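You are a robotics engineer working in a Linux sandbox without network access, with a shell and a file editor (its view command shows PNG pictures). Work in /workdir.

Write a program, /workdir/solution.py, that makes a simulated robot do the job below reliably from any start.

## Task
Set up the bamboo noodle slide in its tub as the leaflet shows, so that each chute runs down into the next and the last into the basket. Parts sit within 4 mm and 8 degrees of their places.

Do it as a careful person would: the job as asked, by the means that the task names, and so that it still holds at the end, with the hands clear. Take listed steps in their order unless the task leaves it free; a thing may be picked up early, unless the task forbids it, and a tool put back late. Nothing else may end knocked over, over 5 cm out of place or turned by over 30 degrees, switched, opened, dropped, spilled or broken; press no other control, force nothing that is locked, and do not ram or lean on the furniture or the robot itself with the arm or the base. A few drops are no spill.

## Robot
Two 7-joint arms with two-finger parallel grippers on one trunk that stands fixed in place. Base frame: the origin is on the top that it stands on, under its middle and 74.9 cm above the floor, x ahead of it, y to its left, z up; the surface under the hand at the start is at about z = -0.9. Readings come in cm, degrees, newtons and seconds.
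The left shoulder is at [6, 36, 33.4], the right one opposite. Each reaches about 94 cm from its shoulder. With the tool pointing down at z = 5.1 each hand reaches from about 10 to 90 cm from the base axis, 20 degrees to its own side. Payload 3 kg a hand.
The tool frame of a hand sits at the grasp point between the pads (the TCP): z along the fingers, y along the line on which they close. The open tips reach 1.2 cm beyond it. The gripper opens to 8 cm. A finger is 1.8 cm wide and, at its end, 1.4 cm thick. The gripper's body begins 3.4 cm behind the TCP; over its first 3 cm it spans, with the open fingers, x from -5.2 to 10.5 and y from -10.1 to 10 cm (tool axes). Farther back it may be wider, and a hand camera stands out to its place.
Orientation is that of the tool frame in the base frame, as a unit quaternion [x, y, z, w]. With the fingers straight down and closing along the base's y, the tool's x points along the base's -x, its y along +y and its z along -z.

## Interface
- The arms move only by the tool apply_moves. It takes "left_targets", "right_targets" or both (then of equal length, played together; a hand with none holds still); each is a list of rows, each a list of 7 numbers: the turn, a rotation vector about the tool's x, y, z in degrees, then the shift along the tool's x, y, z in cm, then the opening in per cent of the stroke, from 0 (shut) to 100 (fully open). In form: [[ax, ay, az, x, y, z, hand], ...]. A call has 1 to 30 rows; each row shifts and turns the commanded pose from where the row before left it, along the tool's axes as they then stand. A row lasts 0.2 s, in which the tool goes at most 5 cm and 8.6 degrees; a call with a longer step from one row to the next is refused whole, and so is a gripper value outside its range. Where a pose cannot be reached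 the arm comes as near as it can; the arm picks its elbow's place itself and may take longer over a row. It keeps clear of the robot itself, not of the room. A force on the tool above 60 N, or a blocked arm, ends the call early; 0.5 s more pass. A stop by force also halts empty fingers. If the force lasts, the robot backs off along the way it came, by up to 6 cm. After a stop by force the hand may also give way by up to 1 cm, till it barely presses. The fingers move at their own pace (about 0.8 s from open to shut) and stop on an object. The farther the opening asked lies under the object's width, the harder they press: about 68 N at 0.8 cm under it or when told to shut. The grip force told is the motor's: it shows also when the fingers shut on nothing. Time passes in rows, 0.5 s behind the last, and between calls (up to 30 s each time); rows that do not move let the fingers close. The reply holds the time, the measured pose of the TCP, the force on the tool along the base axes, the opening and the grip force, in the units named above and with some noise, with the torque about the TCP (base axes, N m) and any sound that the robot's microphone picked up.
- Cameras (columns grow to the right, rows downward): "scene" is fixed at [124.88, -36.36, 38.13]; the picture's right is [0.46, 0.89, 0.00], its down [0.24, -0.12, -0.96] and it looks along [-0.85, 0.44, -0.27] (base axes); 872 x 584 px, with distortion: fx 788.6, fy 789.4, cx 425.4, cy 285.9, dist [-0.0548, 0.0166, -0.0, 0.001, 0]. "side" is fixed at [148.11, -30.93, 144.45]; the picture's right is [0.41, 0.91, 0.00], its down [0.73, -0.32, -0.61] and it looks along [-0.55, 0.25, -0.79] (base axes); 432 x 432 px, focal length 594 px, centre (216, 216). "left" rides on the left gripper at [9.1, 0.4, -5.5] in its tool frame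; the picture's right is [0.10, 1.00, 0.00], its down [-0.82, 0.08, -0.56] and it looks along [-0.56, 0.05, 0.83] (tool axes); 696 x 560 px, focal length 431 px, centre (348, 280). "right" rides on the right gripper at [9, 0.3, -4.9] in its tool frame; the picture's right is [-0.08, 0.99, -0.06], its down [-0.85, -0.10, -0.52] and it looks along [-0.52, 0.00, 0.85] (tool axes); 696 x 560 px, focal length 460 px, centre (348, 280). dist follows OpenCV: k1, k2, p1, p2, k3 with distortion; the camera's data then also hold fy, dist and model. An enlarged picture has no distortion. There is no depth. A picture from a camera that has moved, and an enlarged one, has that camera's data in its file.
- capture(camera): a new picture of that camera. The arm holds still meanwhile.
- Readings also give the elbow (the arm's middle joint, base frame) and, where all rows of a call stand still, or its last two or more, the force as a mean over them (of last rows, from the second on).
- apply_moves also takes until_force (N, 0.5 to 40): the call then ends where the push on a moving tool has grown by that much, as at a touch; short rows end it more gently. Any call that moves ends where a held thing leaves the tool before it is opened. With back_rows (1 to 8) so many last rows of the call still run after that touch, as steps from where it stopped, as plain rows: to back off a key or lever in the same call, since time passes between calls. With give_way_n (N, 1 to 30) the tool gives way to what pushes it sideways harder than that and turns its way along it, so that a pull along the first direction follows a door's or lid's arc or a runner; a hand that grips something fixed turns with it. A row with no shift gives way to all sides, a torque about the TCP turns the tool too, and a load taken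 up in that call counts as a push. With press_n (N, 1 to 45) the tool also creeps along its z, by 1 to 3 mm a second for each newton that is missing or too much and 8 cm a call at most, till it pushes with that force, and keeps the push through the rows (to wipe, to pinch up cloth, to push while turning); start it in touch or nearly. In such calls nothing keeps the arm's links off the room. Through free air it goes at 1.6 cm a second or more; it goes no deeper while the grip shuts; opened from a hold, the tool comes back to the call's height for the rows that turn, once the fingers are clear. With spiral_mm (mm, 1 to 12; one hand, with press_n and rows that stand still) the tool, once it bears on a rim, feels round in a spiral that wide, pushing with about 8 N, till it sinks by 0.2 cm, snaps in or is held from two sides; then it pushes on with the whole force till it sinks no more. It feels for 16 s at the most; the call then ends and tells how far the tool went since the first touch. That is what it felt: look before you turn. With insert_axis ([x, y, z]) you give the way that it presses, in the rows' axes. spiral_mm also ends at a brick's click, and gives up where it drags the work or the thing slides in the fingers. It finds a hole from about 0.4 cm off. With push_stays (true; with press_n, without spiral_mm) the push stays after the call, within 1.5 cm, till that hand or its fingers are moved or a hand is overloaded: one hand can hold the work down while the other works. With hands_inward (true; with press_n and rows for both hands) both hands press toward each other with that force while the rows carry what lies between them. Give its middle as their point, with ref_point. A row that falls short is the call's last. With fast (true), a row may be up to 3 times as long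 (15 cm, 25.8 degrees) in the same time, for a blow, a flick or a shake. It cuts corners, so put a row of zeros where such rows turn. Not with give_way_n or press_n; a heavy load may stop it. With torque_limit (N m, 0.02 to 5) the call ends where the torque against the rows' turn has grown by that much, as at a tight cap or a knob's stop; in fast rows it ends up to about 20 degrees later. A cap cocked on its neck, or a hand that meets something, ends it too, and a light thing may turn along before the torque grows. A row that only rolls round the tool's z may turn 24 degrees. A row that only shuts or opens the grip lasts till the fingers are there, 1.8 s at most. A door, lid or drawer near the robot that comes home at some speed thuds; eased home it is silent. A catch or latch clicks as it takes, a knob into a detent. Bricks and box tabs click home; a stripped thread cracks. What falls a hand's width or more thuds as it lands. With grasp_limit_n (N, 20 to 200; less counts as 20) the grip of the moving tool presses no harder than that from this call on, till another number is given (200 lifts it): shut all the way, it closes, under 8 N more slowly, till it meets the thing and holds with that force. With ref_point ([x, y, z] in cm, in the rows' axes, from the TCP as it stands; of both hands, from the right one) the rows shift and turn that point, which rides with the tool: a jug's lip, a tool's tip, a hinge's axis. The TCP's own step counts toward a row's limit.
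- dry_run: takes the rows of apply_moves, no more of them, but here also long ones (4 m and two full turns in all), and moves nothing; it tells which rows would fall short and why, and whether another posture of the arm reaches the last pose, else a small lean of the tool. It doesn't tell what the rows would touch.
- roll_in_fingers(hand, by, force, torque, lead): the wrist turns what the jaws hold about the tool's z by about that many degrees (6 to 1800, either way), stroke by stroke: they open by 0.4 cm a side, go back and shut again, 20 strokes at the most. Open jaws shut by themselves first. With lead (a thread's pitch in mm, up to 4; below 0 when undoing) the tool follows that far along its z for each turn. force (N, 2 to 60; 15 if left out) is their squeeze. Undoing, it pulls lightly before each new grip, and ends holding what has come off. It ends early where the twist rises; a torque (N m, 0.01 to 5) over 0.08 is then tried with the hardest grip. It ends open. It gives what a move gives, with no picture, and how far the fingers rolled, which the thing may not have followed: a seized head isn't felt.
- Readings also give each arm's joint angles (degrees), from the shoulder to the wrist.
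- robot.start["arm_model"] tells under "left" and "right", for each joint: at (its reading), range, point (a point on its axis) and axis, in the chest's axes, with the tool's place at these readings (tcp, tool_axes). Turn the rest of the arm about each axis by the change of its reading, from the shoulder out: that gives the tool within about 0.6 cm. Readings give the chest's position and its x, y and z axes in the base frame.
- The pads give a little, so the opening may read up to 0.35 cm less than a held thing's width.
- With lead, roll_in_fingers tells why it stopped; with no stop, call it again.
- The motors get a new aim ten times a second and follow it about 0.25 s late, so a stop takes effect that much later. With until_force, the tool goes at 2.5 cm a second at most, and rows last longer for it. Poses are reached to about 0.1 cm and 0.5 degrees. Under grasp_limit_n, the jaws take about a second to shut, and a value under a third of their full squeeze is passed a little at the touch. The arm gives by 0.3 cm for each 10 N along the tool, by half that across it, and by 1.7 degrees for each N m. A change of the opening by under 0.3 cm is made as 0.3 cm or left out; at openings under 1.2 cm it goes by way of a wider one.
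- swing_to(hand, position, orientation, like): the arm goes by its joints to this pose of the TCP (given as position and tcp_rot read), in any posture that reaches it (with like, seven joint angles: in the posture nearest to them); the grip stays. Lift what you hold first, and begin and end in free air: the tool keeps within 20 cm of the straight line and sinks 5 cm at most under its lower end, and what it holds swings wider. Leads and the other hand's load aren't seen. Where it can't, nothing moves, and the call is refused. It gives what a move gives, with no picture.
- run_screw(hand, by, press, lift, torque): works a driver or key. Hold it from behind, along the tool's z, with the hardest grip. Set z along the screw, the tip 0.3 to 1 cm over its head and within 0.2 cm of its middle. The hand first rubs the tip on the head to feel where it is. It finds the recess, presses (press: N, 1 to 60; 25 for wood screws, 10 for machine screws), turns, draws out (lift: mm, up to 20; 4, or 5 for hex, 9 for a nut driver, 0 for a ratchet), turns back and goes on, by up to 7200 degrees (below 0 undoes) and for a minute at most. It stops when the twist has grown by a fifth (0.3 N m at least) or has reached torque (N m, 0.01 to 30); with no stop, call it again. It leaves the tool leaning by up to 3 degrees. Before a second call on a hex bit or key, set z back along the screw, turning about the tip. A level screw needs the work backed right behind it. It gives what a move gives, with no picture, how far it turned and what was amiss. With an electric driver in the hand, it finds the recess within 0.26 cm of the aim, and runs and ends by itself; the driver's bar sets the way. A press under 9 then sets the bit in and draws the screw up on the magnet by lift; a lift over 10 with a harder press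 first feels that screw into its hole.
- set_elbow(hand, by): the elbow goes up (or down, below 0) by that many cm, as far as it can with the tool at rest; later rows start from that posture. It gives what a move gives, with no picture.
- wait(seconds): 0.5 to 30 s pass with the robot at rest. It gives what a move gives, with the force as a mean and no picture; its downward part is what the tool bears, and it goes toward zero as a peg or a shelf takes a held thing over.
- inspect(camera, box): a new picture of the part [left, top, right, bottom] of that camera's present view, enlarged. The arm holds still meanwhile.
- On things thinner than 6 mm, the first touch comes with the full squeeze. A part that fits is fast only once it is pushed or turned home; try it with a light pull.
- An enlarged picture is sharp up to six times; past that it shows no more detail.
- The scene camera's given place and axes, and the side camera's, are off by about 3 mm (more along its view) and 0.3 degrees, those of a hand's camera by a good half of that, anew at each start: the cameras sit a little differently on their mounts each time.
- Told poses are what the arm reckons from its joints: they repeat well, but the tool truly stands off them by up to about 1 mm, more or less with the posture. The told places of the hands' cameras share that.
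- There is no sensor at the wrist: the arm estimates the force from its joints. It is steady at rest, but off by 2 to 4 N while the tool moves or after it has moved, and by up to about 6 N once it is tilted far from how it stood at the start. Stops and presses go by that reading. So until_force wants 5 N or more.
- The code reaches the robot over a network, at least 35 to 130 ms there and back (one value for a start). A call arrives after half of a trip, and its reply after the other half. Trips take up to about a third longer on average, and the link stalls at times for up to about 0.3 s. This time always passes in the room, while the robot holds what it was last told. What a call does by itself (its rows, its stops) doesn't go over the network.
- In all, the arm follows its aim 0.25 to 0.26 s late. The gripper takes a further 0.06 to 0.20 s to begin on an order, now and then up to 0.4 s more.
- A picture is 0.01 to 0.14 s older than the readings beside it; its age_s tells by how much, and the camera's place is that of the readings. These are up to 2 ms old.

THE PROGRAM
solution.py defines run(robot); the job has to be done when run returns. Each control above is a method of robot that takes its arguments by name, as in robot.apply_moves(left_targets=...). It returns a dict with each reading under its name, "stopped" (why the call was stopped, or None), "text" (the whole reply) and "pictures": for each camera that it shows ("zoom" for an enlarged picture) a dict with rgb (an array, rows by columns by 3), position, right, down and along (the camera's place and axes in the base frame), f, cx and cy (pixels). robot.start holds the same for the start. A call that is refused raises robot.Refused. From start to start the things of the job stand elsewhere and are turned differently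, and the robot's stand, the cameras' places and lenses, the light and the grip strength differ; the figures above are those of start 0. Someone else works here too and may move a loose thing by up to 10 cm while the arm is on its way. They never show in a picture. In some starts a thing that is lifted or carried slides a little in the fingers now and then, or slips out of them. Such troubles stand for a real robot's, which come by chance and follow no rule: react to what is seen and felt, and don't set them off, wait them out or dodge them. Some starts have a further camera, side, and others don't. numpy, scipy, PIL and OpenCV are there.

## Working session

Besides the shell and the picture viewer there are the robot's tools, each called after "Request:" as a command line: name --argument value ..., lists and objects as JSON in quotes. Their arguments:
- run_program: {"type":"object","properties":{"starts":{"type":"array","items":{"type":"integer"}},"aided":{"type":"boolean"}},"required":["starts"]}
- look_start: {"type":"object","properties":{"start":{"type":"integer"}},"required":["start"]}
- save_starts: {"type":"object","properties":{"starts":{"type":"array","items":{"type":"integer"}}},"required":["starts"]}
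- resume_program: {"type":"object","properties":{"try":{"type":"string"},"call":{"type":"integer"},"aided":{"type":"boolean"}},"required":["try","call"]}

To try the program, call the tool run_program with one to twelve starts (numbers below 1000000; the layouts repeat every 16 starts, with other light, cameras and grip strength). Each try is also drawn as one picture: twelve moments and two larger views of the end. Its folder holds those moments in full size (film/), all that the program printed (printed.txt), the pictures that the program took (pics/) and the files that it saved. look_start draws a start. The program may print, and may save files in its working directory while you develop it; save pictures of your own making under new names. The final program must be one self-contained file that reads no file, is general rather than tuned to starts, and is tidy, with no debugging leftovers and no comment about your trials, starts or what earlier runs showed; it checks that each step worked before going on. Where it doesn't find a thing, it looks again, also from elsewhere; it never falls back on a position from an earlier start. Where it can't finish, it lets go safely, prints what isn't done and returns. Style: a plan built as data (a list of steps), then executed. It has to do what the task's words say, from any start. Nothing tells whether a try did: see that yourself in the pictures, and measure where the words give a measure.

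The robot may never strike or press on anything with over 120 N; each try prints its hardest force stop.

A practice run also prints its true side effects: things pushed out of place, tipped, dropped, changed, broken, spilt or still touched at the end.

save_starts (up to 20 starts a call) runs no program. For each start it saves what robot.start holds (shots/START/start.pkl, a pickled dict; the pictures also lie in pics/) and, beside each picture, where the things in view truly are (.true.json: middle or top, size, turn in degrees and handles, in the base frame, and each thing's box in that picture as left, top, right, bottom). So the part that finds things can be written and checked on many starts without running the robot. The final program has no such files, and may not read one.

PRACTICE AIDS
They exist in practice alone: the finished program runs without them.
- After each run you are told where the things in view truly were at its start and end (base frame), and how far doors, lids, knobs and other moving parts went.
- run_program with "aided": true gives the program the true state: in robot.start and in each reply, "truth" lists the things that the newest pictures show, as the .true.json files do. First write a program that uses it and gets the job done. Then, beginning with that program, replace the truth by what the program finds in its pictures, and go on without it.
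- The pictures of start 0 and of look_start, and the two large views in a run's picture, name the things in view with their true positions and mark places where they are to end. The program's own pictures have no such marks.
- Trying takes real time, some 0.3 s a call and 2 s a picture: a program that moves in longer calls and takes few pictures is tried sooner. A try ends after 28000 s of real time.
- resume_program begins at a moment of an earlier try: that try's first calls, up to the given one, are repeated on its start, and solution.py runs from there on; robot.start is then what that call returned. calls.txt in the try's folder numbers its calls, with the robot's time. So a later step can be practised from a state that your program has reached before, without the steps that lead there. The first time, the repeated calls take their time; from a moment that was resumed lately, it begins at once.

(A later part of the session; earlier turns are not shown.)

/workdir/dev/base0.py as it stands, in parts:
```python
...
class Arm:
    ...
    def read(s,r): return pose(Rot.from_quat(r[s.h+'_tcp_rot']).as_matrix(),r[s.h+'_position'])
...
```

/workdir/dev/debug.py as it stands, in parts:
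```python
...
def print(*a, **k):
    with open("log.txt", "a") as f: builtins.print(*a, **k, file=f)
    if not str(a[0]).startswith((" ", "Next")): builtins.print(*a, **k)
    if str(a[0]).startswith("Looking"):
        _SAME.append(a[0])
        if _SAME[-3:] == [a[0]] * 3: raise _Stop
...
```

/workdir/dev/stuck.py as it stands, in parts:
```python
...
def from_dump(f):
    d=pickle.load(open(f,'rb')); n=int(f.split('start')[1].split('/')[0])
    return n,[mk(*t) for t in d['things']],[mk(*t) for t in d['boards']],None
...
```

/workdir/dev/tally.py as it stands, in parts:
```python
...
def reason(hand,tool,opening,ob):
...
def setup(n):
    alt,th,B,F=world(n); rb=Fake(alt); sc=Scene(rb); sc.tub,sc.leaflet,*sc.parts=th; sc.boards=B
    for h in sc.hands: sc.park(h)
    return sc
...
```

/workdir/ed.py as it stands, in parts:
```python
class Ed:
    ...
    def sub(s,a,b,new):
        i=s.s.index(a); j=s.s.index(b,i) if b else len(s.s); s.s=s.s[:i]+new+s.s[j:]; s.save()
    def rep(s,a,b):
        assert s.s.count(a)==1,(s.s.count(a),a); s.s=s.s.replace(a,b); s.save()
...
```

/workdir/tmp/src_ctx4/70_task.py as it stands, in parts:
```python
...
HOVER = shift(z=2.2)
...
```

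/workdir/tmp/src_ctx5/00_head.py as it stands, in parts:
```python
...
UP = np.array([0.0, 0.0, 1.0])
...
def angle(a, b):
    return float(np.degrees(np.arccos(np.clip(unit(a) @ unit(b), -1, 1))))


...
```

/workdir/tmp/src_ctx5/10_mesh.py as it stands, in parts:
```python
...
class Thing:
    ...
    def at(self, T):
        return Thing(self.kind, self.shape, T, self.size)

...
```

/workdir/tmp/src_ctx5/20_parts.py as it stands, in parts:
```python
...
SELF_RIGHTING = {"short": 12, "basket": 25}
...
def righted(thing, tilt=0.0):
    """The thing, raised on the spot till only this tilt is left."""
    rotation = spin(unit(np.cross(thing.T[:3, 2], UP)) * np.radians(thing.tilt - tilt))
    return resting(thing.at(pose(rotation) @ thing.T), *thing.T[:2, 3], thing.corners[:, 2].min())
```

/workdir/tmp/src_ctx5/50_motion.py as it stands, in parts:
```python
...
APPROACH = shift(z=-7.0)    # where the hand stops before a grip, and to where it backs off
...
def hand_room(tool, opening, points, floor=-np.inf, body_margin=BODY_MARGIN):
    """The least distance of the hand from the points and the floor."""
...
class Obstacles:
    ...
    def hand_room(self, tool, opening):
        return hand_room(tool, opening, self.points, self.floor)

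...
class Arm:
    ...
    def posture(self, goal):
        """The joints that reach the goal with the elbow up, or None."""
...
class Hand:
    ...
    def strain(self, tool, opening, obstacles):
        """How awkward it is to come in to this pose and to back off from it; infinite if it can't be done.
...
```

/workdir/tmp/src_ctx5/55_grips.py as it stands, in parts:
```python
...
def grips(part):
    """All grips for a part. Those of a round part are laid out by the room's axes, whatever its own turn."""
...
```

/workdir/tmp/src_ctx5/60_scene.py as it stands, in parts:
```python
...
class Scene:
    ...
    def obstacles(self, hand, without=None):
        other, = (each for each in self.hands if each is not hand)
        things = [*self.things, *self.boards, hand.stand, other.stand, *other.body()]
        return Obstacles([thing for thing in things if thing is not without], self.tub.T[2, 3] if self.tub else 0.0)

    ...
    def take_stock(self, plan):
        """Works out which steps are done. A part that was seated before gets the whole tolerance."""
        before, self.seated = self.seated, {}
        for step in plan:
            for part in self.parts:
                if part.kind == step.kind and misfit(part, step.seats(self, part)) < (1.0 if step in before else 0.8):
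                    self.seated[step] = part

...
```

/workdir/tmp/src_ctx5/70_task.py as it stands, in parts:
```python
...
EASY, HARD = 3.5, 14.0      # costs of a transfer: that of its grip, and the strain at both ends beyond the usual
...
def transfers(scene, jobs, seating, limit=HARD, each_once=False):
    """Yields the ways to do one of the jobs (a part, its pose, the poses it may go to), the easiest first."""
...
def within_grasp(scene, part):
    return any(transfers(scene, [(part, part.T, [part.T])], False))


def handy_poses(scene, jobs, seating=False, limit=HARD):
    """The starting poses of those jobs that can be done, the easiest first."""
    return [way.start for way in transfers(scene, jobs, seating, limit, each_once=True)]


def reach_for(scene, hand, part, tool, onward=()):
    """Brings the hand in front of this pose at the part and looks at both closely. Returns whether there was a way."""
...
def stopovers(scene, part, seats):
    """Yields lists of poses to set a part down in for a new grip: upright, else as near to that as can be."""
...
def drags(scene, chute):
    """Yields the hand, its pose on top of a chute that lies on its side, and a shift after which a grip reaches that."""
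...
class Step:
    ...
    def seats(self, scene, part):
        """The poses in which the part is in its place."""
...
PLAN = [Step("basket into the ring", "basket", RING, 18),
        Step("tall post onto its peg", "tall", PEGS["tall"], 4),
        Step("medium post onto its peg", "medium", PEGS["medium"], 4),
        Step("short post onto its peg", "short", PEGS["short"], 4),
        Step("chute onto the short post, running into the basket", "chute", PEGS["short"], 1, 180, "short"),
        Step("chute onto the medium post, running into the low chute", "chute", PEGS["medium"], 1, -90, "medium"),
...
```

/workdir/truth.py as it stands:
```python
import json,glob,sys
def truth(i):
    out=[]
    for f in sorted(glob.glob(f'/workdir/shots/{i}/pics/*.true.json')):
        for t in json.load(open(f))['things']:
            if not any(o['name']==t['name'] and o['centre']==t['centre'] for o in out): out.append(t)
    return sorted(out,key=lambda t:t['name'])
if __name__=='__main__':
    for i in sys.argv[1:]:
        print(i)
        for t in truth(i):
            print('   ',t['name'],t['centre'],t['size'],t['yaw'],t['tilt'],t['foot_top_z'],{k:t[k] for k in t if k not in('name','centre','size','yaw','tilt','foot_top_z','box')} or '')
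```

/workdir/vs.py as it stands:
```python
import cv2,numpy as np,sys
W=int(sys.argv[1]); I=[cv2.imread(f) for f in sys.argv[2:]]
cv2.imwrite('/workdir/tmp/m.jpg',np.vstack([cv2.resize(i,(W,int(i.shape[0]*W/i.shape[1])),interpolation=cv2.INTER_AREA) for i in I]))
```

Request:
run_program --starts '[64,65,66,67,68,69,70,71,76,77,78,79]'

```text
start 64: the program ran to its end; ended at 859 s after 430 calls; force stops 0; side effects: none; picture: runs/021_start64/film.png
truly, at the start (base frame, cm): noodle tub middle [44.0, 12.1, 0.6], turned 108.0 degrees; catch basket middle [60.2, -10.0, 1.8], turned 65.0 degrees; short bamboo post middle [60.7, -23.4, 2.9], turned 82.0 degrees; bamboo chute middle [49.3, 42.2, 2.7], turned 134.0 degrees; medium bamboo post middle [44.4, -8.7, 5.8], turned -104.0 degrees; bamboo chute middle [44.2, 37.5, 2.7], turned -55.0 degrees; tall bamboo post middle [52.0, -17.7, 8.6], turned -9.0 degrees; bamboo chute middle [30.1, 37.9, 2.7], turned 171.0 degrees; chute board middle [43.5, 39.8, -0.2], turned 114.0 degrees; bamboo post board middle [56.4, -13.9, -0.5], turned 111.0 degrees; noodle slide leaflet middle [20.2, -0.5, 12.3], turned 112.0 degrees
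truly, at the end (base frame, cm): noodle tub middle [43.9, 12.3, 0.6], turned 108.0 degrees; catch basket middle [51.8, 7.1, 2.3], turned 94.0 degrees; short bamboo post middle [49.8, 16.4, 3.4], turned -162.0 degrees; bamboo chute middle [39.5, 18.7, 13.7], turned 18.0 degrees; medium bamboo post middle [39.7, 18.7, 6.2], turned -72.0 degrees; bamboo chute middle [37.4, 8.5, 19.5], turned 108.0 degrees; tall bamboo post middle [37.3, 8.6, 9.1], turned -162.0 degrees; bamboo chute middle [49.8, 16.6, 8.0], turned -72.0 degrees
Looking again: stopped in row 30 (left hand): the held thing left the tool; the commanded pose is now the measured one.
Looking again: the tall post has slipped out.
The slide is set up.

start 65: the program ran to its end; ended at 780 s after 390 calls; force stops 0; side effects: none; picture: runs/021_start65/film.png
truly, at the start (base frame, cm): noodle tub middle [50.4, 5.3, 1.4], turned 72.0 degrees; catch basket middle [60.0, -26.8, 2.6], turned -63.0 degrees; short bamboo post middle [52.1, -30.8, 3.7], turned -127.0 degrees; bamboo chute middle [66.9, 31.5, 3.5], turned -123.0 degrees; medium bamboo post middle [45.7, -16.0, 6.5], turned 98.0 degrees; bamboo chute middle [60.4, 35.8, 3.5], turned -123.0 degrees; tall bamboo post middle [38.8, -25.1, 9.2], turned -90.0 degrees; bamboo chute middle [36.0, 32.6, 2.7], turned -4.0 degrees; bamboo post board middle [49.2, -23.3, 0.3], turned 69.0 degrees; chute board middle [60.3, 35.6, 0.7], turned 57.0 degrees
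truly, at the end (base frame, cm): noodle tub middle [50.4, 5.3, 1.4], turned 72.0 degrees; catch basket middle [53.5, -3.3, 3.0], turned 55.0 degrees; short bamboo post middle [57.4, 5.2, 4.1], turned -108.0 degrees; bamboo chute middle [43.0, 6.1, 19.8], turned 72.0 degrees; medium bamboo post middle [50.7, 12.8, 6.9], turned -18.0 degrees; bamboo chute middle [50.6, 12.8, 14.2], turned -18.0 degrees; tall bamboo post middle [43.1, 6.2, 9.6], turned -109.0 degrees; bamboo chute middle [57.4, 5.3, 8.6], turned -108.0 degrees
Looking again: the short post is not where it should be.
Looking again: stopped in row 12 (right hand): the held thing left the tool; the commanded pose is now the measured one.
The slide is set up.

start 66: the program ran to its end; ended at 619 s after 322 calls; force stops 0; side effects: none; picture: runs/021_start66/film.png
truly, at the start (base frame, cm): noodle tub middle [50.1, 3.9, 1.4], turned 79.0 degrees; catch basket middle [53.6, -19.8, 2.8], turned 96.0 degrees; short bamboo post middle [44.8, -31.0, 3.9], turned 164.0 degrees; bamboo chute middle [66.0, 29.9, 3.6], turned -120.0 degrees; medium bamboo post middle [36.6, -23.9, 6.8], turned 64.0 degrees; bamboo chute middle [59.7, 36.9, 3.6], turned -123.0 degrees; tall bamboo post middle [38.4, -18.3, 9.7], turned -141.0 degrees; bamboo chute middle [38.0, 37.7, 2.8], turned 149.0 degrees; bamboo post board middle [48.0, -22.6, 0.3], turned 78.0 degrees; chute board middle [59.6, 36.8, 0.7], turned 57.0 degrees; noodle slide leaflet middle [24.3, 7.6, 13.1], turned 81.0 degrees
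truly, at the end (base frame, cm): noodle tub middle [50.1, 3.9, 1.4], turned 79.0 degrees; catch basket middle [54.6, -4.7, 3.1], turned -126.0 degrees; short bamboo post middle [57.4, 4.6, 4.2], turned -10.0 degrees; bamboo chute middle [57.4, 4.7, 9.0], turned -101.0 degrees; medium bamboo post middle [49.4, 11.7, 7.1], turned 79.0 degrees; bamboo chute middle [49.3, 11.7, 14.8], turned -11.0 degrees; tall bamboo post middle [42.4, 3.8, 10.0], turned -103.0 degrees; bamboo chute middle [42.4, 3.7, 20.6], turned 79.0 degrees
Looking again: the chute is no longer where it was.
The slide is set up.

start 67: the program ran to its end; ended at 489 s after 260 calls; force stops 0; side effects: none; picture: runs/021_start67/film.png
truly, at the start (base frame, cm): noodle tub middle [47.7, 17.2, 0.6], turned 99.0 degrees; catch basket middle [46.5, -17.1, 1.8], turned -120.0 degrees; short bamboo post middle [57.7, -20.5, 2.9], turned -145.0 degrees; bamboo chute middle [46.6, 51.2, 2.7], turned 120.0 degrees; medium bamboo post middle [39.2, -1.3, 5.8], turned 5.0 degrees; bamboo chute middle [38.5, 45.4, 2.7], turned -67.0 degrees; tall bamboo post middle [47.1, -3.7, 8.6], turned 63.0 degrees; bamboo chute middle [30.5, 39.7, 2.7], turned -75.0 degrees; bamboo post board middle [50.1, -11.4, -0.6], turned 81.0 degrees; chute board middle [38.5, 45.4, -0.2], turned 113.0 degrees; noodle slide leaflet middle [16.3, 5.7, 12.3], turned 104.0 degrees
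truly, at the end (base frame, cm): noodle tub middle [47.7, 17.1, 0.6], turned 99.0 degrees; catch basket middle [54.7, 10.6, 2.2], turned 102.0 degrees; short bamboo post middle [54.2, 20.3, 3.3], turned -171.0 degrees; bamboo chute middle [54.2, 20.4, 8.0], turned -81.0 degrees; medium bamboo post middle [44.5, 24.1, 6.2], turned -81.0 degrees; bamboo chute middle [40.7, 14.4, 19.4], turned 100.0 degrees; tall bamboo post middle [40.7, 14.5, 9.0], turned 99.0 degrees; bamboo chute middle [44.4, 24.1, 13.7], turned 9.0 degrees; chute board middle [38.5, 45.4, -0.2], turned 113.0 degrees
The slide is set up.

start 68: the program ran to its end; ended at 1561 s after 795 calls; force stops 0; side effects: none; picture: runs/021_start68/film.png
truly, at the start (base frame, cm): noodle tub middle [50.4, 16.0, 0.9], turned 87.0 degrees; catch basket middle [61.2, -8.1, 2.1], turned 50.0 degrees; short bamboo post middle [50.5, -20.3, 3.1], turned 180.0 degrees; bamboo chute middle [60.2, 42.0, 2.9], turned 84.0 degrees; medium bamboo post middle [44.3, -12.6, 6.0], turned -39.0 degrees; bamboo chute middle [52.4, 43.9, 2.9], turned -102.0 degrees; tall bamboo post middle [42.7, -17.5, 8.8], turned -113.0 degrees; bamboo chute middle [35.4, 41.5, 2.2], turned -16.0 degrees; noodle slide leaflet middle [22.2, 8.1, 12.6], turned 96.0 degrees; chute board middle [52.3, 43.8, 0.1], turned 78.0 degrees; bamboo post board middle [51.7, -13.9, -0.3], turned 87.0 degrees
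truly, at the end (base frame, cm): noodle tub middle [50.4, 16.0, 0.9], turned 87.0 degrees; catch basket middle [55.9, 8.4, 2.5], turned -29.0 degrees; short bamboo post middle [57.3, 17.7, 3.6], turned -93.0 degrees; bamboo chute middle [48.6, 23.4, 13.8], turned -3.0 degrees; medium bamboo post middle [48.7, 23.4, 6.4], turned 87.0 degrees; bamboo chute middle [57.3, 17.8, 8.2], turned -93.0 degrees; tall bamboo post middle [43.0, 15.0, 9.2], turned -94.0 degrees; bamboo chute middle [35.4, 41.5, 2.2], turned -16.0 degrees
Looking again: stopped in row 7 (left hand): the held thing left the tool; the commanded pose is now the measured one.
Looking again: stopped in row 25 (left hand): the held thing left the tool; the commanded pose is now the measured one.
Looking again: stopped in row 14 (left hand): the held thing left the tool; the commanded pose is now the measured one.
Looking again: stopped in row 12 (right hand): the held thing left the tool; the commanded pose is now the measured one.
Looking again: stopped in row 5 (left hand): the held thing left the tool; the commanded pose is now the measured one.
Not done: chute onto the tall post, running into the middle chute

start 69: the program ran to its end; ended at 503 s after 271 calls; force stops 0; side effects: none; picture: runs/021_start69/film.png
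truly, at the start (base frame, cm): noodle tub middle [49.3, 12.1, 0.9], turned 29.0 degrees; catch basket middle [61.6, -14.2, 2.1], turned 157.0 degrees; short bamboo post middle [41.2, -24.7, 3.2], turned 100.0 degrees; bamboo chute middle [52.6, 42.7, 2.9], turned -79.0 degrees; medium bamboo post middle [50.0, -10.1, 6.0], turned 60.0 degrees; bamboo chute middle [44.6, 39.0, 2.9], turned 97.0 degrees; tall bamboo post middle [44.1, -7.9, 8.9], turned 107.0 degrees; bamboo chute middle [34.3, 39.4, 2.9], turned -66.0 degrees; chute board middle [44.5, 41.1, 0.1], turned 101.0 degrees; bamboo post board middle [52.9, -17.0, -0.3], turned 85.0 degrees; noodle slide leaflet middle [19.7, 6.8, 12.6], turned 93.0 degrees
truly, at the end (base frame, cm): noodle tub middle [49.3, 12.1, 0.9], turned 29.0 degrees; catch basket middle [45.7, 3.4, 2.5], turned -138.0 degrees; short bamboo post middle [54.4, 7.1, 3.6], turned 29.0 degrees; bamboo chute middle [54.5, 7.2, 8.3], turned -151.0 degrees; medium bamboo post middle [54.7, 17.5, 6.4], turned -151.0 degrees; bamboo chute middle [54.7, 17.6, 13.9], turned -61.0 degrees; tall bamboo post middle [44.4, 17.8, 9.3], turned 119.0 degrees; bamboo chute middle [44.3, 17.8, 19.6], turned 30.0 degrees
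The slide is set up.

start 70: the program ran to its end; ended at 486 s after 267 calls; force stops 0; side effects: none; picture: runs/021_start70/film.png
truly, at the start (base frame, cm): noodle tub middle [49.6, 13.6, 0.8], turned 92.0 degrees; catch basket middle [65.0, -14.8, 2.0], turned 35.0 degrees; short bamboo post middle [45.5, -28.3, 3.1], turned -123.0 degrees; bamboo chute middle [60.4, 41.9, 2.8], turned 92.0 degrees; medium bamboo post middle [44.0, -12.7, 6.0], turned 141.0 degrees; bamboo chute middle [49.4, 41.8, 2.8], turned -93.0 degrees; tall bamboo post middle [50.6, -10.5, 8.9], turned 78.0 degrees; bamboo chute middle [22.7, 39.2, 2.1], turned 158.0 degrees; bamboo post board middle [55.2, -17.8, -0.4], turned 102.0 degrees; chute board middle [51.8, 42.4, -0.1], turned 88.0 degrees
truly, at the end (base frame, cm): noodle tub middle [49.6, 13.6, 0.8], turned 92.0 degrees; catch basket middle [55.8, 6.1, 2.4], turned 177.0 degrees; short bamboo post middle [56.6, 15.8, 3.5], turned -88.0 degrees; bamboo chute middle [56.6, 15.9, 8.3], turned -88.0 degrees; medium bamboo post middle [47.3, 21.0, 6.4], turned 2.0 degrees; bamboo chute middle [47.2, 21.0, 14.1], turned 1.0 degrees; tall bamboo post middle [42.2, 11.9, 9.3], turned 92.0 degrees; bamboo chute middle [42.2, 11.8, 19.9], turned 91.0 degrees
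The slide is set up.

start 71: the program ran to its end; ended at 573 s after 305 calls; force stops 0; side effects: none; picture: runs/021_start71/film.png
truly, at the start (base frame, cm): noodle tub middle [50.8, 14.0, 1.1], turned 74.0 degrees; catch basket middle [57.6, -9.4, 2.3], turned 85.0 degrees; short bamboo post middle [49.5, -24.1, 3.5], turned -165.0 degrees; bamboo chute middle [64.7, 36.8, 3.2], turned -62.0 degrees; medium bamboo post middle [41.2, -18.4, 6.5], turned 115.0 degrees; bamboo chute middle [52.2, 41.3, 3.2], turned -100.0 degrees; tall bamboo post middle [45.2, -6.0, 9.5], turned -157.0 degrees; bamboo chute middle [40.4, 43.2, 2.4], turned 85.0 degrees; bamboo post board middle [53.3, -16.2, -0.2], turned 91.0 degrees; chute board middle [54.5, 41.1, 0.2], turned 67.0 degrees; noodle slide leaflet middle [20.2, 8.3, 12.7], turned 87.0 degrees
truly, at the end (base frame, cm): noodle tub middle [50.8, 14.0, 1.1], turned 74.0 degrees; catch basket middle [54.6, 4.6, 2.8], turned -35.0 degrees; short bamboo post middle [58.4, 14.1, 3.9], turned -16.0 degrees; bamboo chute middle [58.5, 14.2, 8.9], turned -106.0 degrees; medium bamboo post middle [50.9, 22.1, 7.0], turned -15.0 degrees; bamboo chute middle [50.8, 22.1, 14.9], turned -16.0 degrees; tall bamboo post middle [42.9, 14.6, 10.0], turned 164.0 degrees; bamboo chute middle [42.9, 14.5, 21.0], turned 74.0 degrees
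Looking again: the chute is not where it should be.
The slide is set up.

start 76: the program ran to its end; ended at 465 s after 273 calls; force stops 0; side effects: none; picture: runs/021_start76/film.png
truly, at the start (base frame, cm): noodle tub middle [44.9, 18.0, 0.9], turned 99.0 degrees; catch basket middle [62.2, -3.1, 2.2], turned 125.0 degrees; short bamboo post middle [68.1, -12.9, 3.3], turned 144.0 degrees; bamboo chute middle [52.2, 48.2, 3.0], turned -81.0 degrees; medium bamboo post middle [42.9, -1.0, 6.3], turned -4.0 degrees; bamboo chute middle [43.8, 46.7, 3.0], turned 100.0 degrees; tall bamboo post middle [54.4, -10.9, 9.2], turned 66.0 degrees; bamboo chute middle [33.9, 48.0, 3.0], turned -82.0 degrees; bamboo post board middle [55.1, -8.3, -0.3], turned 99.0 degrees; chute board middle [43.8, 46.8, 0.0], turned 99.0 degrees; noodle slide leaflet middle [20.7, 6.9, 12.5], turned 98.0 degrees
truly, at the end (base frame, cm): noodle tub middle [44.9, 18.0, 0.9], turned 99.0 degrees; catch basket middle [52.2, 11.2, 2.6], turned 166.0 degrees; short bamboo post middle [51.6, 21.3, 3.7], turned -171.0 degrees; bamboo chute middle [51.6, 21.4, 8.6], turned -80.0 degrees; medium bamboo post middle [41.5, 25.3, 6.7], turned 9.0 degrees; bamboo chute middle [41.4, 25.3, 14.5], turned 8.0 degrees; tall bamboo post middle [37.5, 15.3, 9.6], turned 98.0 degrees; bamboo chute middle [37.6, 15.2, 20.5], turned 98.0 degrees
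The slide is set up.

start 77: the program ran to its end; ended at 632 s after 331 calls; force stops 0; side effects: none; picture: runs/021_start77/film.png
truly, at the start (base frame, cm): noodle tub middle [43.0, 15.4, 0.8], turned 108.0 degrees; catch basket middle [57.5, -8.5, 2.0], turned -23.0 degrees; short bamboo post middle [59.2, -16.8, 3.2], turned -86.0 degrees; bamboo chute middle [52.6, 44.5, 3.0], turned 79.0 degrees; medium bamboo post middle [37.6, -8.5, 6.1], turned 150.0 degrees; bamboo chute middle [39.0, 47.4, 3.0], turned 92.0 degrees; tall bamboo post middle [37.7, -15.1, 9.0], turned 84.0 degrees; bamboo chute middle [23.5, 46.5, 1.2], turned 132.0 degrees; bamboo post board middle [48.4, -11.9, -0.4], turned 103.0 degrees; noodle slide leaflet middle [17.8, 4.5, 12.5], turned 105.0 degrees; chute board middle [40.7, 45.7, 0.0], turned 99.0 degrees
truly, at the end (base frame, cm): noodle tub middle [43.0, 15.5, 0.8], turned 108.0 degrees; catch basket middle [51.2, 10.0, 2.5], turned 35.0 degrees; short bamboo post middle [49.2, 19.7, 3.6], turned -72.0 degrees; bamboo chute middle [49.2, 19.8, 8.4], turned -73.0 degrees; medium bamboo post middle [38.7, 22.1, 6.6], turned -162.0 degrees; bamboo chute middle [38.6, 22.1, 14.3], turned 18.0 degrees; tall bamboo post middle [36.3, 11.7, 9.5], turned 107.0 degrees; bamboo chute middle [23.5, 46.5, 1.2], turned 132.0 degrees; chute board middle [40.7, 45.7, 0.0], turned 99.0 degrees
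Looking again: its part is out of sight or out of reach.
Looking again: its part is out of sight or out of reach.
Looking again: its part is out of sight or out of reach.
GAVE UP

start 78: the program ran to its end; ended at 702 s after 390 calls; force stops 0; side effects: none; picture: runs/021_start78/film.png
truly, at the start (base frame, cm): noodle tub middle [50.3, 1.4, 1.5], turned 83.0 degrees; catch basket middle [57.5, -20.1, 2.7], turned 34.0 degrees; short bamboo post middle [61.4, -38.5, 3.9], turned 71.0 degrees; bamboo chute middle [63.4, 35.3, 3.7], turned 78.0 degrees; medium bamboo post middle [43.5, -23.3, 6.9], turned -100.0 degrees; bamboo chute middle [53.6, 33.6, 3.7], turned 104.0 degrees; tall bamboo post middle [48.0, -32.5, 10.0], turned 159.0 degrees; bamboo chute middle [37.0, 31.8, 1.8], turned 99.0 degrees; bamboo post board middle [53.2, -27.4, 0.2], turned 79.0 degrees; noodle slide leaflet middle [21.6, 3.4, 13.1], turned 98.0 degrees; chute board middle [53.6, 33.7, 0.6], turned 104.0 degrees
truly, at the end (base frame, cm): noodle tub middle [50.3, 1.4, 1.5], turned 83.0 degrees; catch basket middle [55.5, -7.3, 3.2], turned 96.0 degrees; short bamboo post middle [57.8, 2.6, 4.4], turned 83.0 degrees; bamboo chute middle [57.8, 2.7, 9.3], turned -97.0 degrees; medium bamboo post middle [49.1, 9.4, 7.4], turned -96.0 degrees; bamboo chute middle [49.0, 9.5, 15.4], turned -7.0 degrees; tall bamboo post middle [42.3, 0.8, 10.4], turned 173.0 degrees; bamboo chute middle [42.3, 0.7, 21.5], turned 83.0 degrees
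Looking again: stopped in row 15 (right hand): the held thing left the tool; the commanded pose is now the measured one.
The slide is set up.

start 79: the program ran to its end; ended at 528 s after 303 calls; force stops 0; side effects: none; picture: runs/021_start79/film.png
truly, at the start (base frame, cm): noodle tub middle [51.0, 8.3, 1.3], turned 78.0 degrees; catch basket middle [59.5, -19.6, 2.6], turned -18.0 degrees; short bamboo post middle [68.5, -33.8, 1.5], turned 37.0 degrees; bamboo chute middle [55.0, 40.9, 3.4], turned 94.0 degrees; medium bamboo post middle [49.1, -21.3, 6.6], turned -84.0 degrees; bamboo chute middle [48.7, 39.8, 3.4], turned 99.0 degrees; tall bamboo post middle [48.1, -12.4, 9.5], turned -174.0 degrees; bamboo chute middle [37.1, 41.3, 3.4], turned -72.0 degrees; bamboo post board middle [54.5, -20.3, 0.1], turned 89.0 degrees
truly, at the end (base frame, cm): noodle tub middle [51.0, 8.3, 1.3], turned 78.0 degrees; catch basket middle [55.3, -0.3, 3.0], turned 106.0 degrees; short bamboo post middle [58.3, 9.0, 4.1], turned 78.0 degrees; bamboo chute middle [50.3, 16.2, 14.7], turned -12.0 degrees; medium bamboo post middle [50.4, 16.1, 7.0], turned -101.0 degrees; bamboo chute middle [43.3, 8.2, 20.5], turned 79.0 degrees; tall bamboo post middle [43.3, 8.4, 9.9], turned 168.0 degrees; bamboo chute middle [58.4, 9.1, 8.9], turned -102.0 degrees
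The slide is set up.
```

```bash
cd /workdir && cat log.sh; ./log.sh runs/021_start68 | cut -c1-190 | grep -v "^      \[.*close\|^         " | head -120
```

```text
#!/bin/bash
for d in "$@"; do echo "== $d"; python3 - "$d" <<'PY'
import sys,re
sv=False
for l in open(sys.argv[1]+'/log.txt'):
    l=re.sub(r' +',' ',l.rstrip())
    if ' survey t=' in l: print(l.split(' t=')[0]+']',end=''); sv=True; n=0; continue
    if sv:
        m=re.match(r' (\w+) (\S+) (\[.*\]) yaw (\S+) tilt (\S+)',l)
        if m:
            n+=1
            if float(m[5])>5 or float(m[2])<.5: print(' %s %s %s y%s t%s;'%m.groups(),end='')
            continue
        print(' n=%d'%(n-1)); sv=False
    if 'left at' in l:
        v=[abs(float(x)) for x in re.findall(r'-?\d+\.\d*',l)]
        if max(v[:3])>.25 or v[3]>4: print(l)
    elif 'reach' in l: print(re.sub(r'grip \d+ ','',l))
    elif re.search("Looking|Not done|set up|no route|Error|Traceback|sticks|jumps|gone| moved t|let down",l): print(l[:110])
PY
done
== runs/021_start68
 [1 survey] n=7
 reach left basket [61.2 -8.1 2. ] cost 3.7 [1.3 3.8 3.2] lean 21 open 2.2
Looking again: stopped in row 7 (left hand): the held thing left the tool; the commanded pose is now the measu
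 [3 survey] basket 0.66 [58.92 -3.24 1.7 ] y1.2 t11.5; n=7
 reach right basket [58.9 -3.2 1.7] cost 3.4 [-1.5 -3.7 3.2] lean 9 open 2.2
 reach left tall [ 42.6 -17.4 8.7] cost 3.5 [-0. -0. 14.9] lean 0 open 5.9
 reach left medium [ 44.3 -12.5 5.9] cost 3.4 [-0. -0. 9.2] lean 0 open 5.9
 reach left short [ 50.5 -20.2 3.1] cost 4.4 [0. 0. 3.6] lean 0 open 5.9
 reach left chute [60.2 41.9 2.9] cost 4.6 [-2. 0. 4.1] lean 8 open 6.2
Looking again: stopped in row 25 (left hand): the held thing left the tool; the commanded pose is now the meas
 [21 survey] chute 0.73 [58.44 23.7 3.31] y-31.3 t56.4; n=7
 reach left short [57.2 17.7 3.5] cost 6.0 [ 0. -0.1 3.6] lean 20 open 5.9 STOPOVER
 reach left medium [48.7 23.3 6.3] cost 3.3 [-0. -0. 9.2] lean 0 open 5.9 STOPOVER
 reach left chute [58.4 23.7 3.3] cost 12.4 [-7.7 0. 5.1] lean 22 open 2.0 STOPOVER
 reach left medium [59.8 48. 6. ] cost 3.2 [0. 0. 9.2] lean 0 open 5.9
 reach left short [ 44. -10. 3.1] cost 4.2 [-0. -0. 3.6] lean 0 open 5.9
Looking again: stopped in row 14 (left hand): the held thing left the tool; the commanded pose is now the meas
 [39 survey] short 0.89 [44.62 -0.8 1.08] y42.0 t89.6; n=7
 reach right short [44.6 -0.8 1.1] cost 5.6 [-0.2 -0. 3.3] lean 0 open 5.9 STOPOVER
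Looking again: stopped in row 12 (right hand): the held thing left the tool; the commanded pose is now the mea
 [41 survey] short 0.84 [35.99 -8.12 1.05] y-12.2 t89.4; n=7
 reach right short [36. -8.1 1.1] cost 9.2 [-0.3 -0.1 3. ] lean 15 open 7.1 STOPOVER
 reach left short [61. -7.1 1.8] cost 13.7 [-0.2 -0. 3.5] lean 45 open 5.9 STOPOVER
Looking again: stopped in row 5 (left hand): the held thing left the tool; the commanded pose is now the measu
 [47 survey] short 0.87 [61.34 -5.01 1.75] y-14.9 t90.4; n=7
 reach right short [61.3 -5. 1.7] cost 6.7 [-0.2 -0. 3.4] lean 20 open 5.9 STOPOVER
 reach left short [62.9 -9.1 1.7] cost 9.3 [-0.2 -0. 3.4] lean 19 open 5.9 STOPOVER
 left at [ 0.23 0.03 -0.35] deg 12.3
 reach left short [58.2 36. 3.1] cost 3.9 [0. 0. 3.6] lean 0 open 5.9
 reach left chute [52.3 43.9 2.9] cost 4.0 [-1. 0. 4.] lean 8 open 6.2
 reach left chute [ 54. -14. 2.8] cost 4.0 [-1. 0. 4.] lean 8 open 6.2
Not done: chute onto the tall post, running into the middle chute
```

```bash
cd /workdir && ls runs/021_start77 | grep -v "^d0" ; cat dev/stuck.py; grep -A9 survey runs/021_start77/log.txt | tail -11
```

```text
calls.txt
film
film.png
log.txt
pics
printed.txt
s026.pkl
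s027.pkl
solution.py
exec(open('/workdir/dev/tally.py').read().split("if __name__=='__main__':\n  for n")[0])
def mk(k,Q,T,s): return Thing(k,SHAPES[k] if Q is None else Shape([(q,0) for q in Q],.6 if k=='board' else 2),T,s)
def from_dump(f):
    d=pickle.load(open(f,'rb')); n=int(f.split('start')[1].split('/')[0])
    return n,[mk(*t) for t in d['things']],[mk(*t) for t in d['boards']],None
def tally(sc,part):
    for h in sc.hands:
        ob=sc.obstacles(h,part); C=Counter()
        for g in grips(part):
            r=reason(h,part.T@g.T,g.opening,ob)
            if r not in('lean','floor'): C[(float(round(g.width,1)),g.firm),r]+=1
        for w in sorted({k[0] for k in C}): print('  ',h.name,w,{k[1]:v for k,v in C.items() if k[0]==w})
if __name__=='__main__':
    f=sys.argv[1]; world=lambda n: from_dump(f)
    sc=setup(0); sc.take_stock(PLAN)
    print([s.words[:22] for s in sc.seated])
    for p in sc.parts:
        if p not in sc.slide and (p.tilt>8 or sc.in_tub(p) or p.kind in sys.argv): print(p.kind,p.middle,'in tub',sc.tub.inward(p.middle),'tilt %.0f'%p.tilt); tally(sc,p)
    if '-s' in sys.argv: simulate(0,None,'-v' in sys.argv)
--
      [27 survey t=632 cpu=165] tub 0.89 [43.03 15.54  0.77] yaw 107.6 tilt 0.0
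         leaflet 0.83 [19.81  5.08 12.54] yaw 15.3 tilt 0.0
         chute 0.86 [38.59 22.1  14.26] yaw 17.6 tilt 0.2
         chute 0.86 [49.15 19.84  8.39] yaw -72.8 tilt 0.2
         short 0.81 [49.13 19.74  3.55] yaw 16.7 tilt 0.3
         medium 0.95 [38.68 22.16  6.5 ] yaw 16.2 tilt 0.1
         tall 0.97 [36.28 11.76  9.41] yaw 17.2 tilt 0.1
         basket 0.71 [51.16 10.06  2.42] yaw 58.7 tilt 0.5
         chute 0.75 [23.47 46.51  1.13] yaw 132.4 tilt 76.1
Next: chute onto the tall post, running into the middle chute.
```

```bash
cd /workdir && export OMP_NUM_THREADS=1 OPENBLAS_NUM_THREADS=1 && python3 dev/stuck.py runs/021_start77/s027.pkl; cat dev/tally.py; ls runs/021_start77/film; python3 vs.py 1700 runs/021_start77/d027_survey.jpg; for n in 13 29 45 61; do python3 -c "
from truth import truth
print([(x['centre'],x['yaw'],x['size']) for x in truth($n) if x['name']=='bamboo chute' and x['centre'][2]<2.2])"; done
```

```text
['basket into the ring', 'tall post onto its peg', 'medium post onto its p', 'short post onto its pe', 'chute onto the short p', 'chute onto the medium ']
chute [23.47 46.51  1.13] in tub [35.08  9.16  1.95] tilt 76
   left (0.4, False) {'pod+upper+wrist': 1, 'upper+wrist': 1}
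   left (2.8, False) {'tip': 4, 'j4': 6, 'cam+tip': 1, 'cam': 3, 'ok': 6, 'side+tip': 4}
   right (0.4, False) {'pod+upper+wrist': 1, 'upper+wrist': 1}
   right (2.8, False) {'tip': 4, 'noik': 12, 'cam+tip': 1, 'cam': 3, 'side+tip': 4}
exec(open('/workdir/dev/sim.py').read().split("if __name__=='__main__'")[0])
def reason(hand,tool,opening,ob):
    lean=angle(tool[:3,2],-UP)
    if lean>62: return 'lean'
    if ob.hand_room(tool,opening)<.15:
        if hand_room(tool,opening,np.zeros((0,3)),ob.floor)<.15: return 'floor'
        B=hand_boxes(opening); L=carry(inverse(tool),ob.points)
        d=np.array([np.linalg.norm(np.maximum(np.maximum(b[0]-L,L-b[1]),0),axis=1).min() for b in B]); d[4:]-=.5
        return '+'.join(sorted({'tip tip root root palm upper side cam cam bracket wrist pod'.split()[k] for k in np.flatnonzero(d<.15)}))
    P=[hand.arm.posture(T) for T in (tool,tool@APPROACH)]
    for q in P:
        if q is None: return 'noik'
        if hand.arm.slack(q)<6: return 'j%d'%(1+np.argmin(np.minimum(q-hand.arm.limits[:,0],hand.arm.limits[:,1]-q)))
    if min(ob.room(*hand.arm.balls(q)) for q in P)<.5: return 'balls'
    s=hand.strain(tool,opening,ob)
    return 'approach' if s==np.inf else 'ok'
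def setup(n):
    alt,th,B,F=world(n); rb=Fake(alt); sc=Scene(rb); sc.tub,sc.leaflet,*sc.parts=th; sc.boards=B
    for h in sc.hands: sc.park(h)
    return sc
if __name__=='__main__':
  for n in map(int,sys.argv[1:]):
    sc=setup(n)
    odd=max(sc.parts,key=lambda p:p.tilt*10+(p.kind=='chute')*50-p.middle[0])
    print(n,odd.kind,odd.middle,heading(odd.T[:3,0]),odd.T[:3,2])
    for step in PLAN:
        c=[p for p in sc.parts if p.kind==step.kind and p not in sc.slide and p is not odd]
        if not c: break
        c[0].T=step.seats(sc,c[0])[0]; sc.take_stock(PLAN)
    goal=step.seats(sc,odd)[0]
    for h in sc.hands:
        ob=sc.obstacles(h,odd); C=Counter()
        for g in grips(odd):
            if hand_room(g.T,g.opening,odd.at(pose()).cloud,body_margin=.1)<=.1: C[round(g.width,1),'self']+=1; continue
            r=reason(h,odd.T@g.T,g.opening,ob)
            if r=='ok': r+='>'+reason(h,goal@g.T,g.opening,ob)
            C[round(g.width,1),r]+=1
        for w in sorted({k[0] for k in C}): print('  ',h.name,w,{k[1]:v for k,v in C.items() if k[0]==w})
00_0s.png
01_26s.png
02_51s.png
03_80s.png
04_130s.png
05_171s.png
06_206s.png
07_262s.png
08_332s.png
09_414s.png
10_517s.png
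11_632s.png
[([23.1, 47.0, 1.2], 133.0, [17.4, 4.5, 5.9])]
[([23.9, 46.7, 1.4], 137.0, [17.4, 4.5, 5.9])]
[([24.0, 47.7, 1.4], 136.0, [17.4, 4.5, 5.9])]
[([23.6, 46.4, 1.2], 130.0, [17.4, 4.5, 5.9])]
```

View /workdir/tmp/m.jpg

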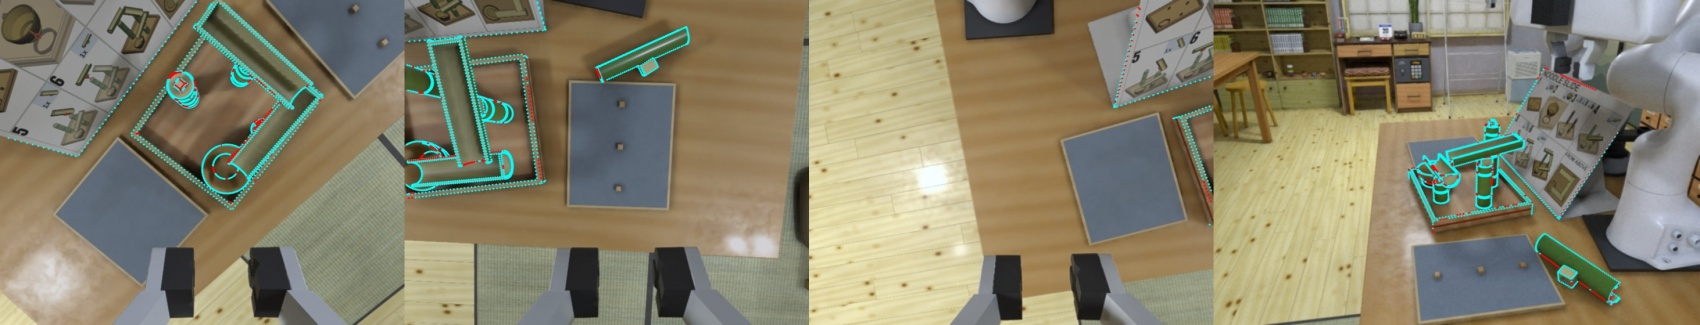

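```bash
cd /workdir && export OMP_NUM_THREADS=1 OPENBLAS_NUM_THREADS=1 && cat > tmp/x.py <<'E'
exec(open('/workdir/dev/stuck.py').read().split("if __name__=='__main__':\n    f=")[0])
f='runs/021_start77/s027.pkl'; world=lambda n: from_dump(f)
sc=setup(0); sc.take_stock(PLAN)
p=[p for p in sc.parts if p not in sc.slide][0]; h=sc.hands[0]; ob=sc.obstacles(h,p)
print(h.arm.limits, h.arm.shoulder, p.size)
for k,g in enumerate(grips(p)):
    r=reason(h,p.T@g.T,g.opening,ob)
    if r in('ok','j4','cam'):
        T=p.T@g.T
        print(k,r,'cost %.1f'%g.cost,'strain %.1f'%h.strain(T,g.opening,ob),'room %.2f'%ob.hand_room(T,g.opening),'lean %.0f'%angle(T[:3,2],-UP),'upright lean %.0f'%angle(g.T[:3,2],-UP),[h.arm.posture(X).round(0) for X in (T,T@APPROACH)])
print(within_grasp(sc,p))
print([w.cost for w in transfers(sc,[(p,p.T,[p.T])],False,np.inf)])
for poses in stopovers(sc,p,PLAN[-1].seats(sc,p)):
    print(len(poses),[(w.number,round(w.cost,1)) for w in transfers(sc,[(p,p.T,poses)],False,np.inf)])
print(list(drags(sc,p))[:1])
E
python3 tmp/x.py
```

```text
[[-164.  164.]
 [ -99.   99.]
 [-164.  164.]
 [  42.  174.]
 [-164.  164.]
 [ -33.  179.]
 [-209.  119.]] [ 6.   36.01 33.41] 1.010363053234309
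498 j4 cost 4.1 strain inf room 0.17 lean 14 upright lean 90 [array([ -32.,   13.,    0.,  173.,    3.,    9., -172.]), array([ -33.,   -7.,    0.,  174.,    1.,   28., -171.])]
499 j4 cost 5.0 strain inf room 0.42 lean 14 upright lean 90 [array([ -32.,   11.,    0.,  173.,    2.,   10., -172.]), array([ -33.,   -8.,    0.,  173.,    1.,   29., -171.])]
500 j4 cost 5.8 strain inf room 0.42 lean 14 upright lean 90 [array([ -32.,   11.,    0.,  173.,    2.,   10., -172.]), array([ -33.,   -8.,    0.,  173.,    1.,   29., -171.])]
502 cam cost 4.1 strain inf room -0.36 lean 24 upright lean 100 [array([ -33.,   14.,    0.,  166.,    5.,   24., -175.]), array([ -34.,    0.,    0.,  165.,    2.,   39., -173.])]
503 cam cost 5.0 strain inf room 0.12 lean 24 upright lean 100 [array([ -33.,   13.,    0.,  166.,    5.,   25., -175.]), array([ -34.,   -0.,    0.,  164.,    2.,   40., -173.])]
504 cam cost 5.8 strain inf room 0.12 lean 24 upright lean 100 [array([ -33.,   13.,    0.,  166.,    5.,   25., -175.]), array([ -34.,   -0.,    0.,  164.,    2.,   40., -173.])]
558 j4 cost 4.1 strain inf room 0.17 lean 14 upright lean 90 [array([-32.,  13.,   0., 173.,   3.,   9.,   8.]), array([-33.,  -7.,   0., 174.,   1.,  28.,   9.])]
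559 j4 cost 5.0 strain inf room 0.42 lean 14 upright lean 90 [array([-32.,  11.,   0., 173.,   2.,  10.,   8.]), array([-33.,  -8.,   0., 173.,   1.,  29.,   9.])]
560 j4 cost 5.8 strain inf room 0.42 lean 14 upright lean 90 [array([-32.,  11.,   0., 173.,   2.,  10.,   8.]), array([-33.,  -8.,   0., 173.,   1.,  29.,   9.])]
562 ok cost 4.1 strain 8.4 room 0.19 lean 24 upright lean 100 [array([-33.,  14.,   0., 166.,   5.,  24.,   5.]), array([-34.,   0.,   0., 165.,   2.,  39.,   7.])]
563 ok cost 5.0 strain 7.2 room 0.24 lean 24 upright lean 100 [array([-33.,  13.,   0., 166.,   5.,  25.,   5.]), array([-34.,  -0.,   0., 164.,   2.,  40.,   7.])]
564 ok cost 5.8 strain 7.2 room 0.24 lean 24 upright lean 100 [array([-33.,  13.,   0., 166.,   5.,  25.,   5.]), array([-34.,  -0.,   0., 164.,   2.,  40.,   7.])]
566 ok cost 4.1 strain 8.4 room 0.16 lean 34 upright lean 110 [array([-34.,  18.,   0., 160.,   5.,  37.,   4.]), array([-35.,   8.,   0., 155.,   3.,  50.,   5.])]
567 ok cost 5.0 strain 8.3 room 0.16 lean 34 upright lean 110 [array([-34.,  17.,   0., 159.,   5.,  38.,   4.]), array([-35.,   8.,   0., 155.,   3.,  51.,   5.])]
568 ok cost 5.8 strain 8.3 room 0.16 lean 34 upright lean 110 [array([-34.,  17.,   0., 159.,   5.,  38.,   4.]), array([-35.,   8.,   0., 155.,   3.,  51.,   5.])]
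False
[np.float64(19.29793453141038), np.float64(20.10150595998181), np.float64(20.829947883010632), np.float64(21.002376998764102), np.float64(21.634504687074976), np.float64(22.438076115646403)]
16 []
30 []
3 [(563, np.float64(14.5)), (564, np.float64(15.3)), (562, np.float64(15.9)), (567, np.float64(16.3)), (566, np.float64(16.4)), (568, np.float64(17.1))]
4 [(563, np.float64(14.4)), (564, np.float64(15.2)), (562, np.float64(15.8)), (567, np.float64(16.1)), (566, np.float64(16.7)), (568, np.float64(17.0))]
0 []
[]
```

```bash
cd /workdir && export OMP_NUM_THREADS=1 OPENBLAS_NUM_THREADS=1 && cat ed.py && python3 - <<'E'
from ed import Ed
e=Ed('70')
e.rep('''def transfers(scene, jobs, seating, limit=HARD, each_once=False):''','''def transfers(scene, jobs, seating, limit, each_once=False):''')
e.sub('def within_grasp(','def reach_for(','''def handy_poses(scene, jobs, seating=False):
    """The starting poses of those jobs that can be done, the easiest first."""
    return [way.start for way in transfers(scene, jobs, seating, EASY if seating else scene.effort, each_once=True)]


def lifting(part, poses):
    """The jobs of lifting the part from each of these poses."""
    return [(part, T, [HOVER @ T]) for T in poses]


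def standing_up(part, poses):
    """The jobs of standing the part up where it would lie in each of these poses."""
    return [(part, T, [righted(part.at(T), SELF_RIGHTING.get(part.kind, 0)).T]) for T in poses]


def within_grasp(scene, part):
    return bool(handy_poses(scene, lifting(part, [part.T])))


''')
E
sed -n 18,62p src/70_task.py
```

```text
class Ed:
    def __init__(s,name):
        import glob
        s.p,=glob.glob(f'/workdir/src/{name}*.py'); s.s=open(s.p).read()
    def sub(s,a,b,new):
        i=s.s.index(a); j=s.s.index(b,i) if b else len(s.s); s.s=s.s[:i]+new+s.s[j:]; s.save()
    def rep(s,a,b):
        assert s.s.count(a)==1,(s.s.count(a),a); s.s=s.s.replace(a,b); s.save()
    def save(s): open(s.p,'w').write(s.s)

def transfers(scene, jobs, seating, limit, each_once=False):
    """Yields the ways to do one of the jobs (a part, its pose, the poses it may go to), the easiest first."""
    queue, order, done, obstacles = [], itertools.count(), set(), functools.cache(scene.obstacles)
    for job, (part, start, goals) in enumerate(jobs):
        ups = np.reshape(goals, (-1, 4, 4))[:, 2]
        for number, grip in enumerate(grips(part.at(start))):
            if (grip.firm or not seating) and start[2] @ grip.T[:, 2] < -0.4 and np.any(ups @ grip.T[:, 2] < -0.4):
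                queue += [(grip.cost, next(order), job, [[start], goals], Transfer(part, start, hand, number, grip))
                          for hand in scene.hands]
    heapq.heapify(queue)
    while queue and queue[0][0] < limit:
        cost, _, job, ends, way = heapq.heappop(queue)
        if each_once and job in done:
            continue
        if ends:
            strain = min(way.hand.strain(T @ way.grip.T, way.grip.opening, obstacles(way.hand, way.part)) for T in ends[0])
            heapq.heappush(queue, (cost + strain - USUAL_STRAIN, next(order), job, ends[1:], way))
        else:
            way.cost = cost + 3  # DEBUG
            done.add(job)
            yield way


def handy_poses(scene, jobs, seating=False):
    """The starting poses of those jobs that can be done, the easiest first."""
    return [way.start for way in transfers(scene, jobs, seating, EASY if seating else scene.effort, each_once=True)]


def lifting(part, poses):
    """The jobs of lifting the part from each of these poses."""
    return [(part, T, [HOVER @ T]) for T in poses]


def standing_up(part, poses):
    """The jobs of standing the part up where it would lie in each of these poses."""
    return [(part, T, [righted(part.at(T), SELF_RIGHTING.get(part.kind, 0)).T]) for T in poses]


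def within_grasp(scene, part):
    return bool(handy_poses(scene, lifting(part, [part.T])))


def reach_for(scene, hand, part, tool, onward=()):
    """Brings the hand in front of this pose at the part and looks at both closely. Returns whether there was a way."""
```

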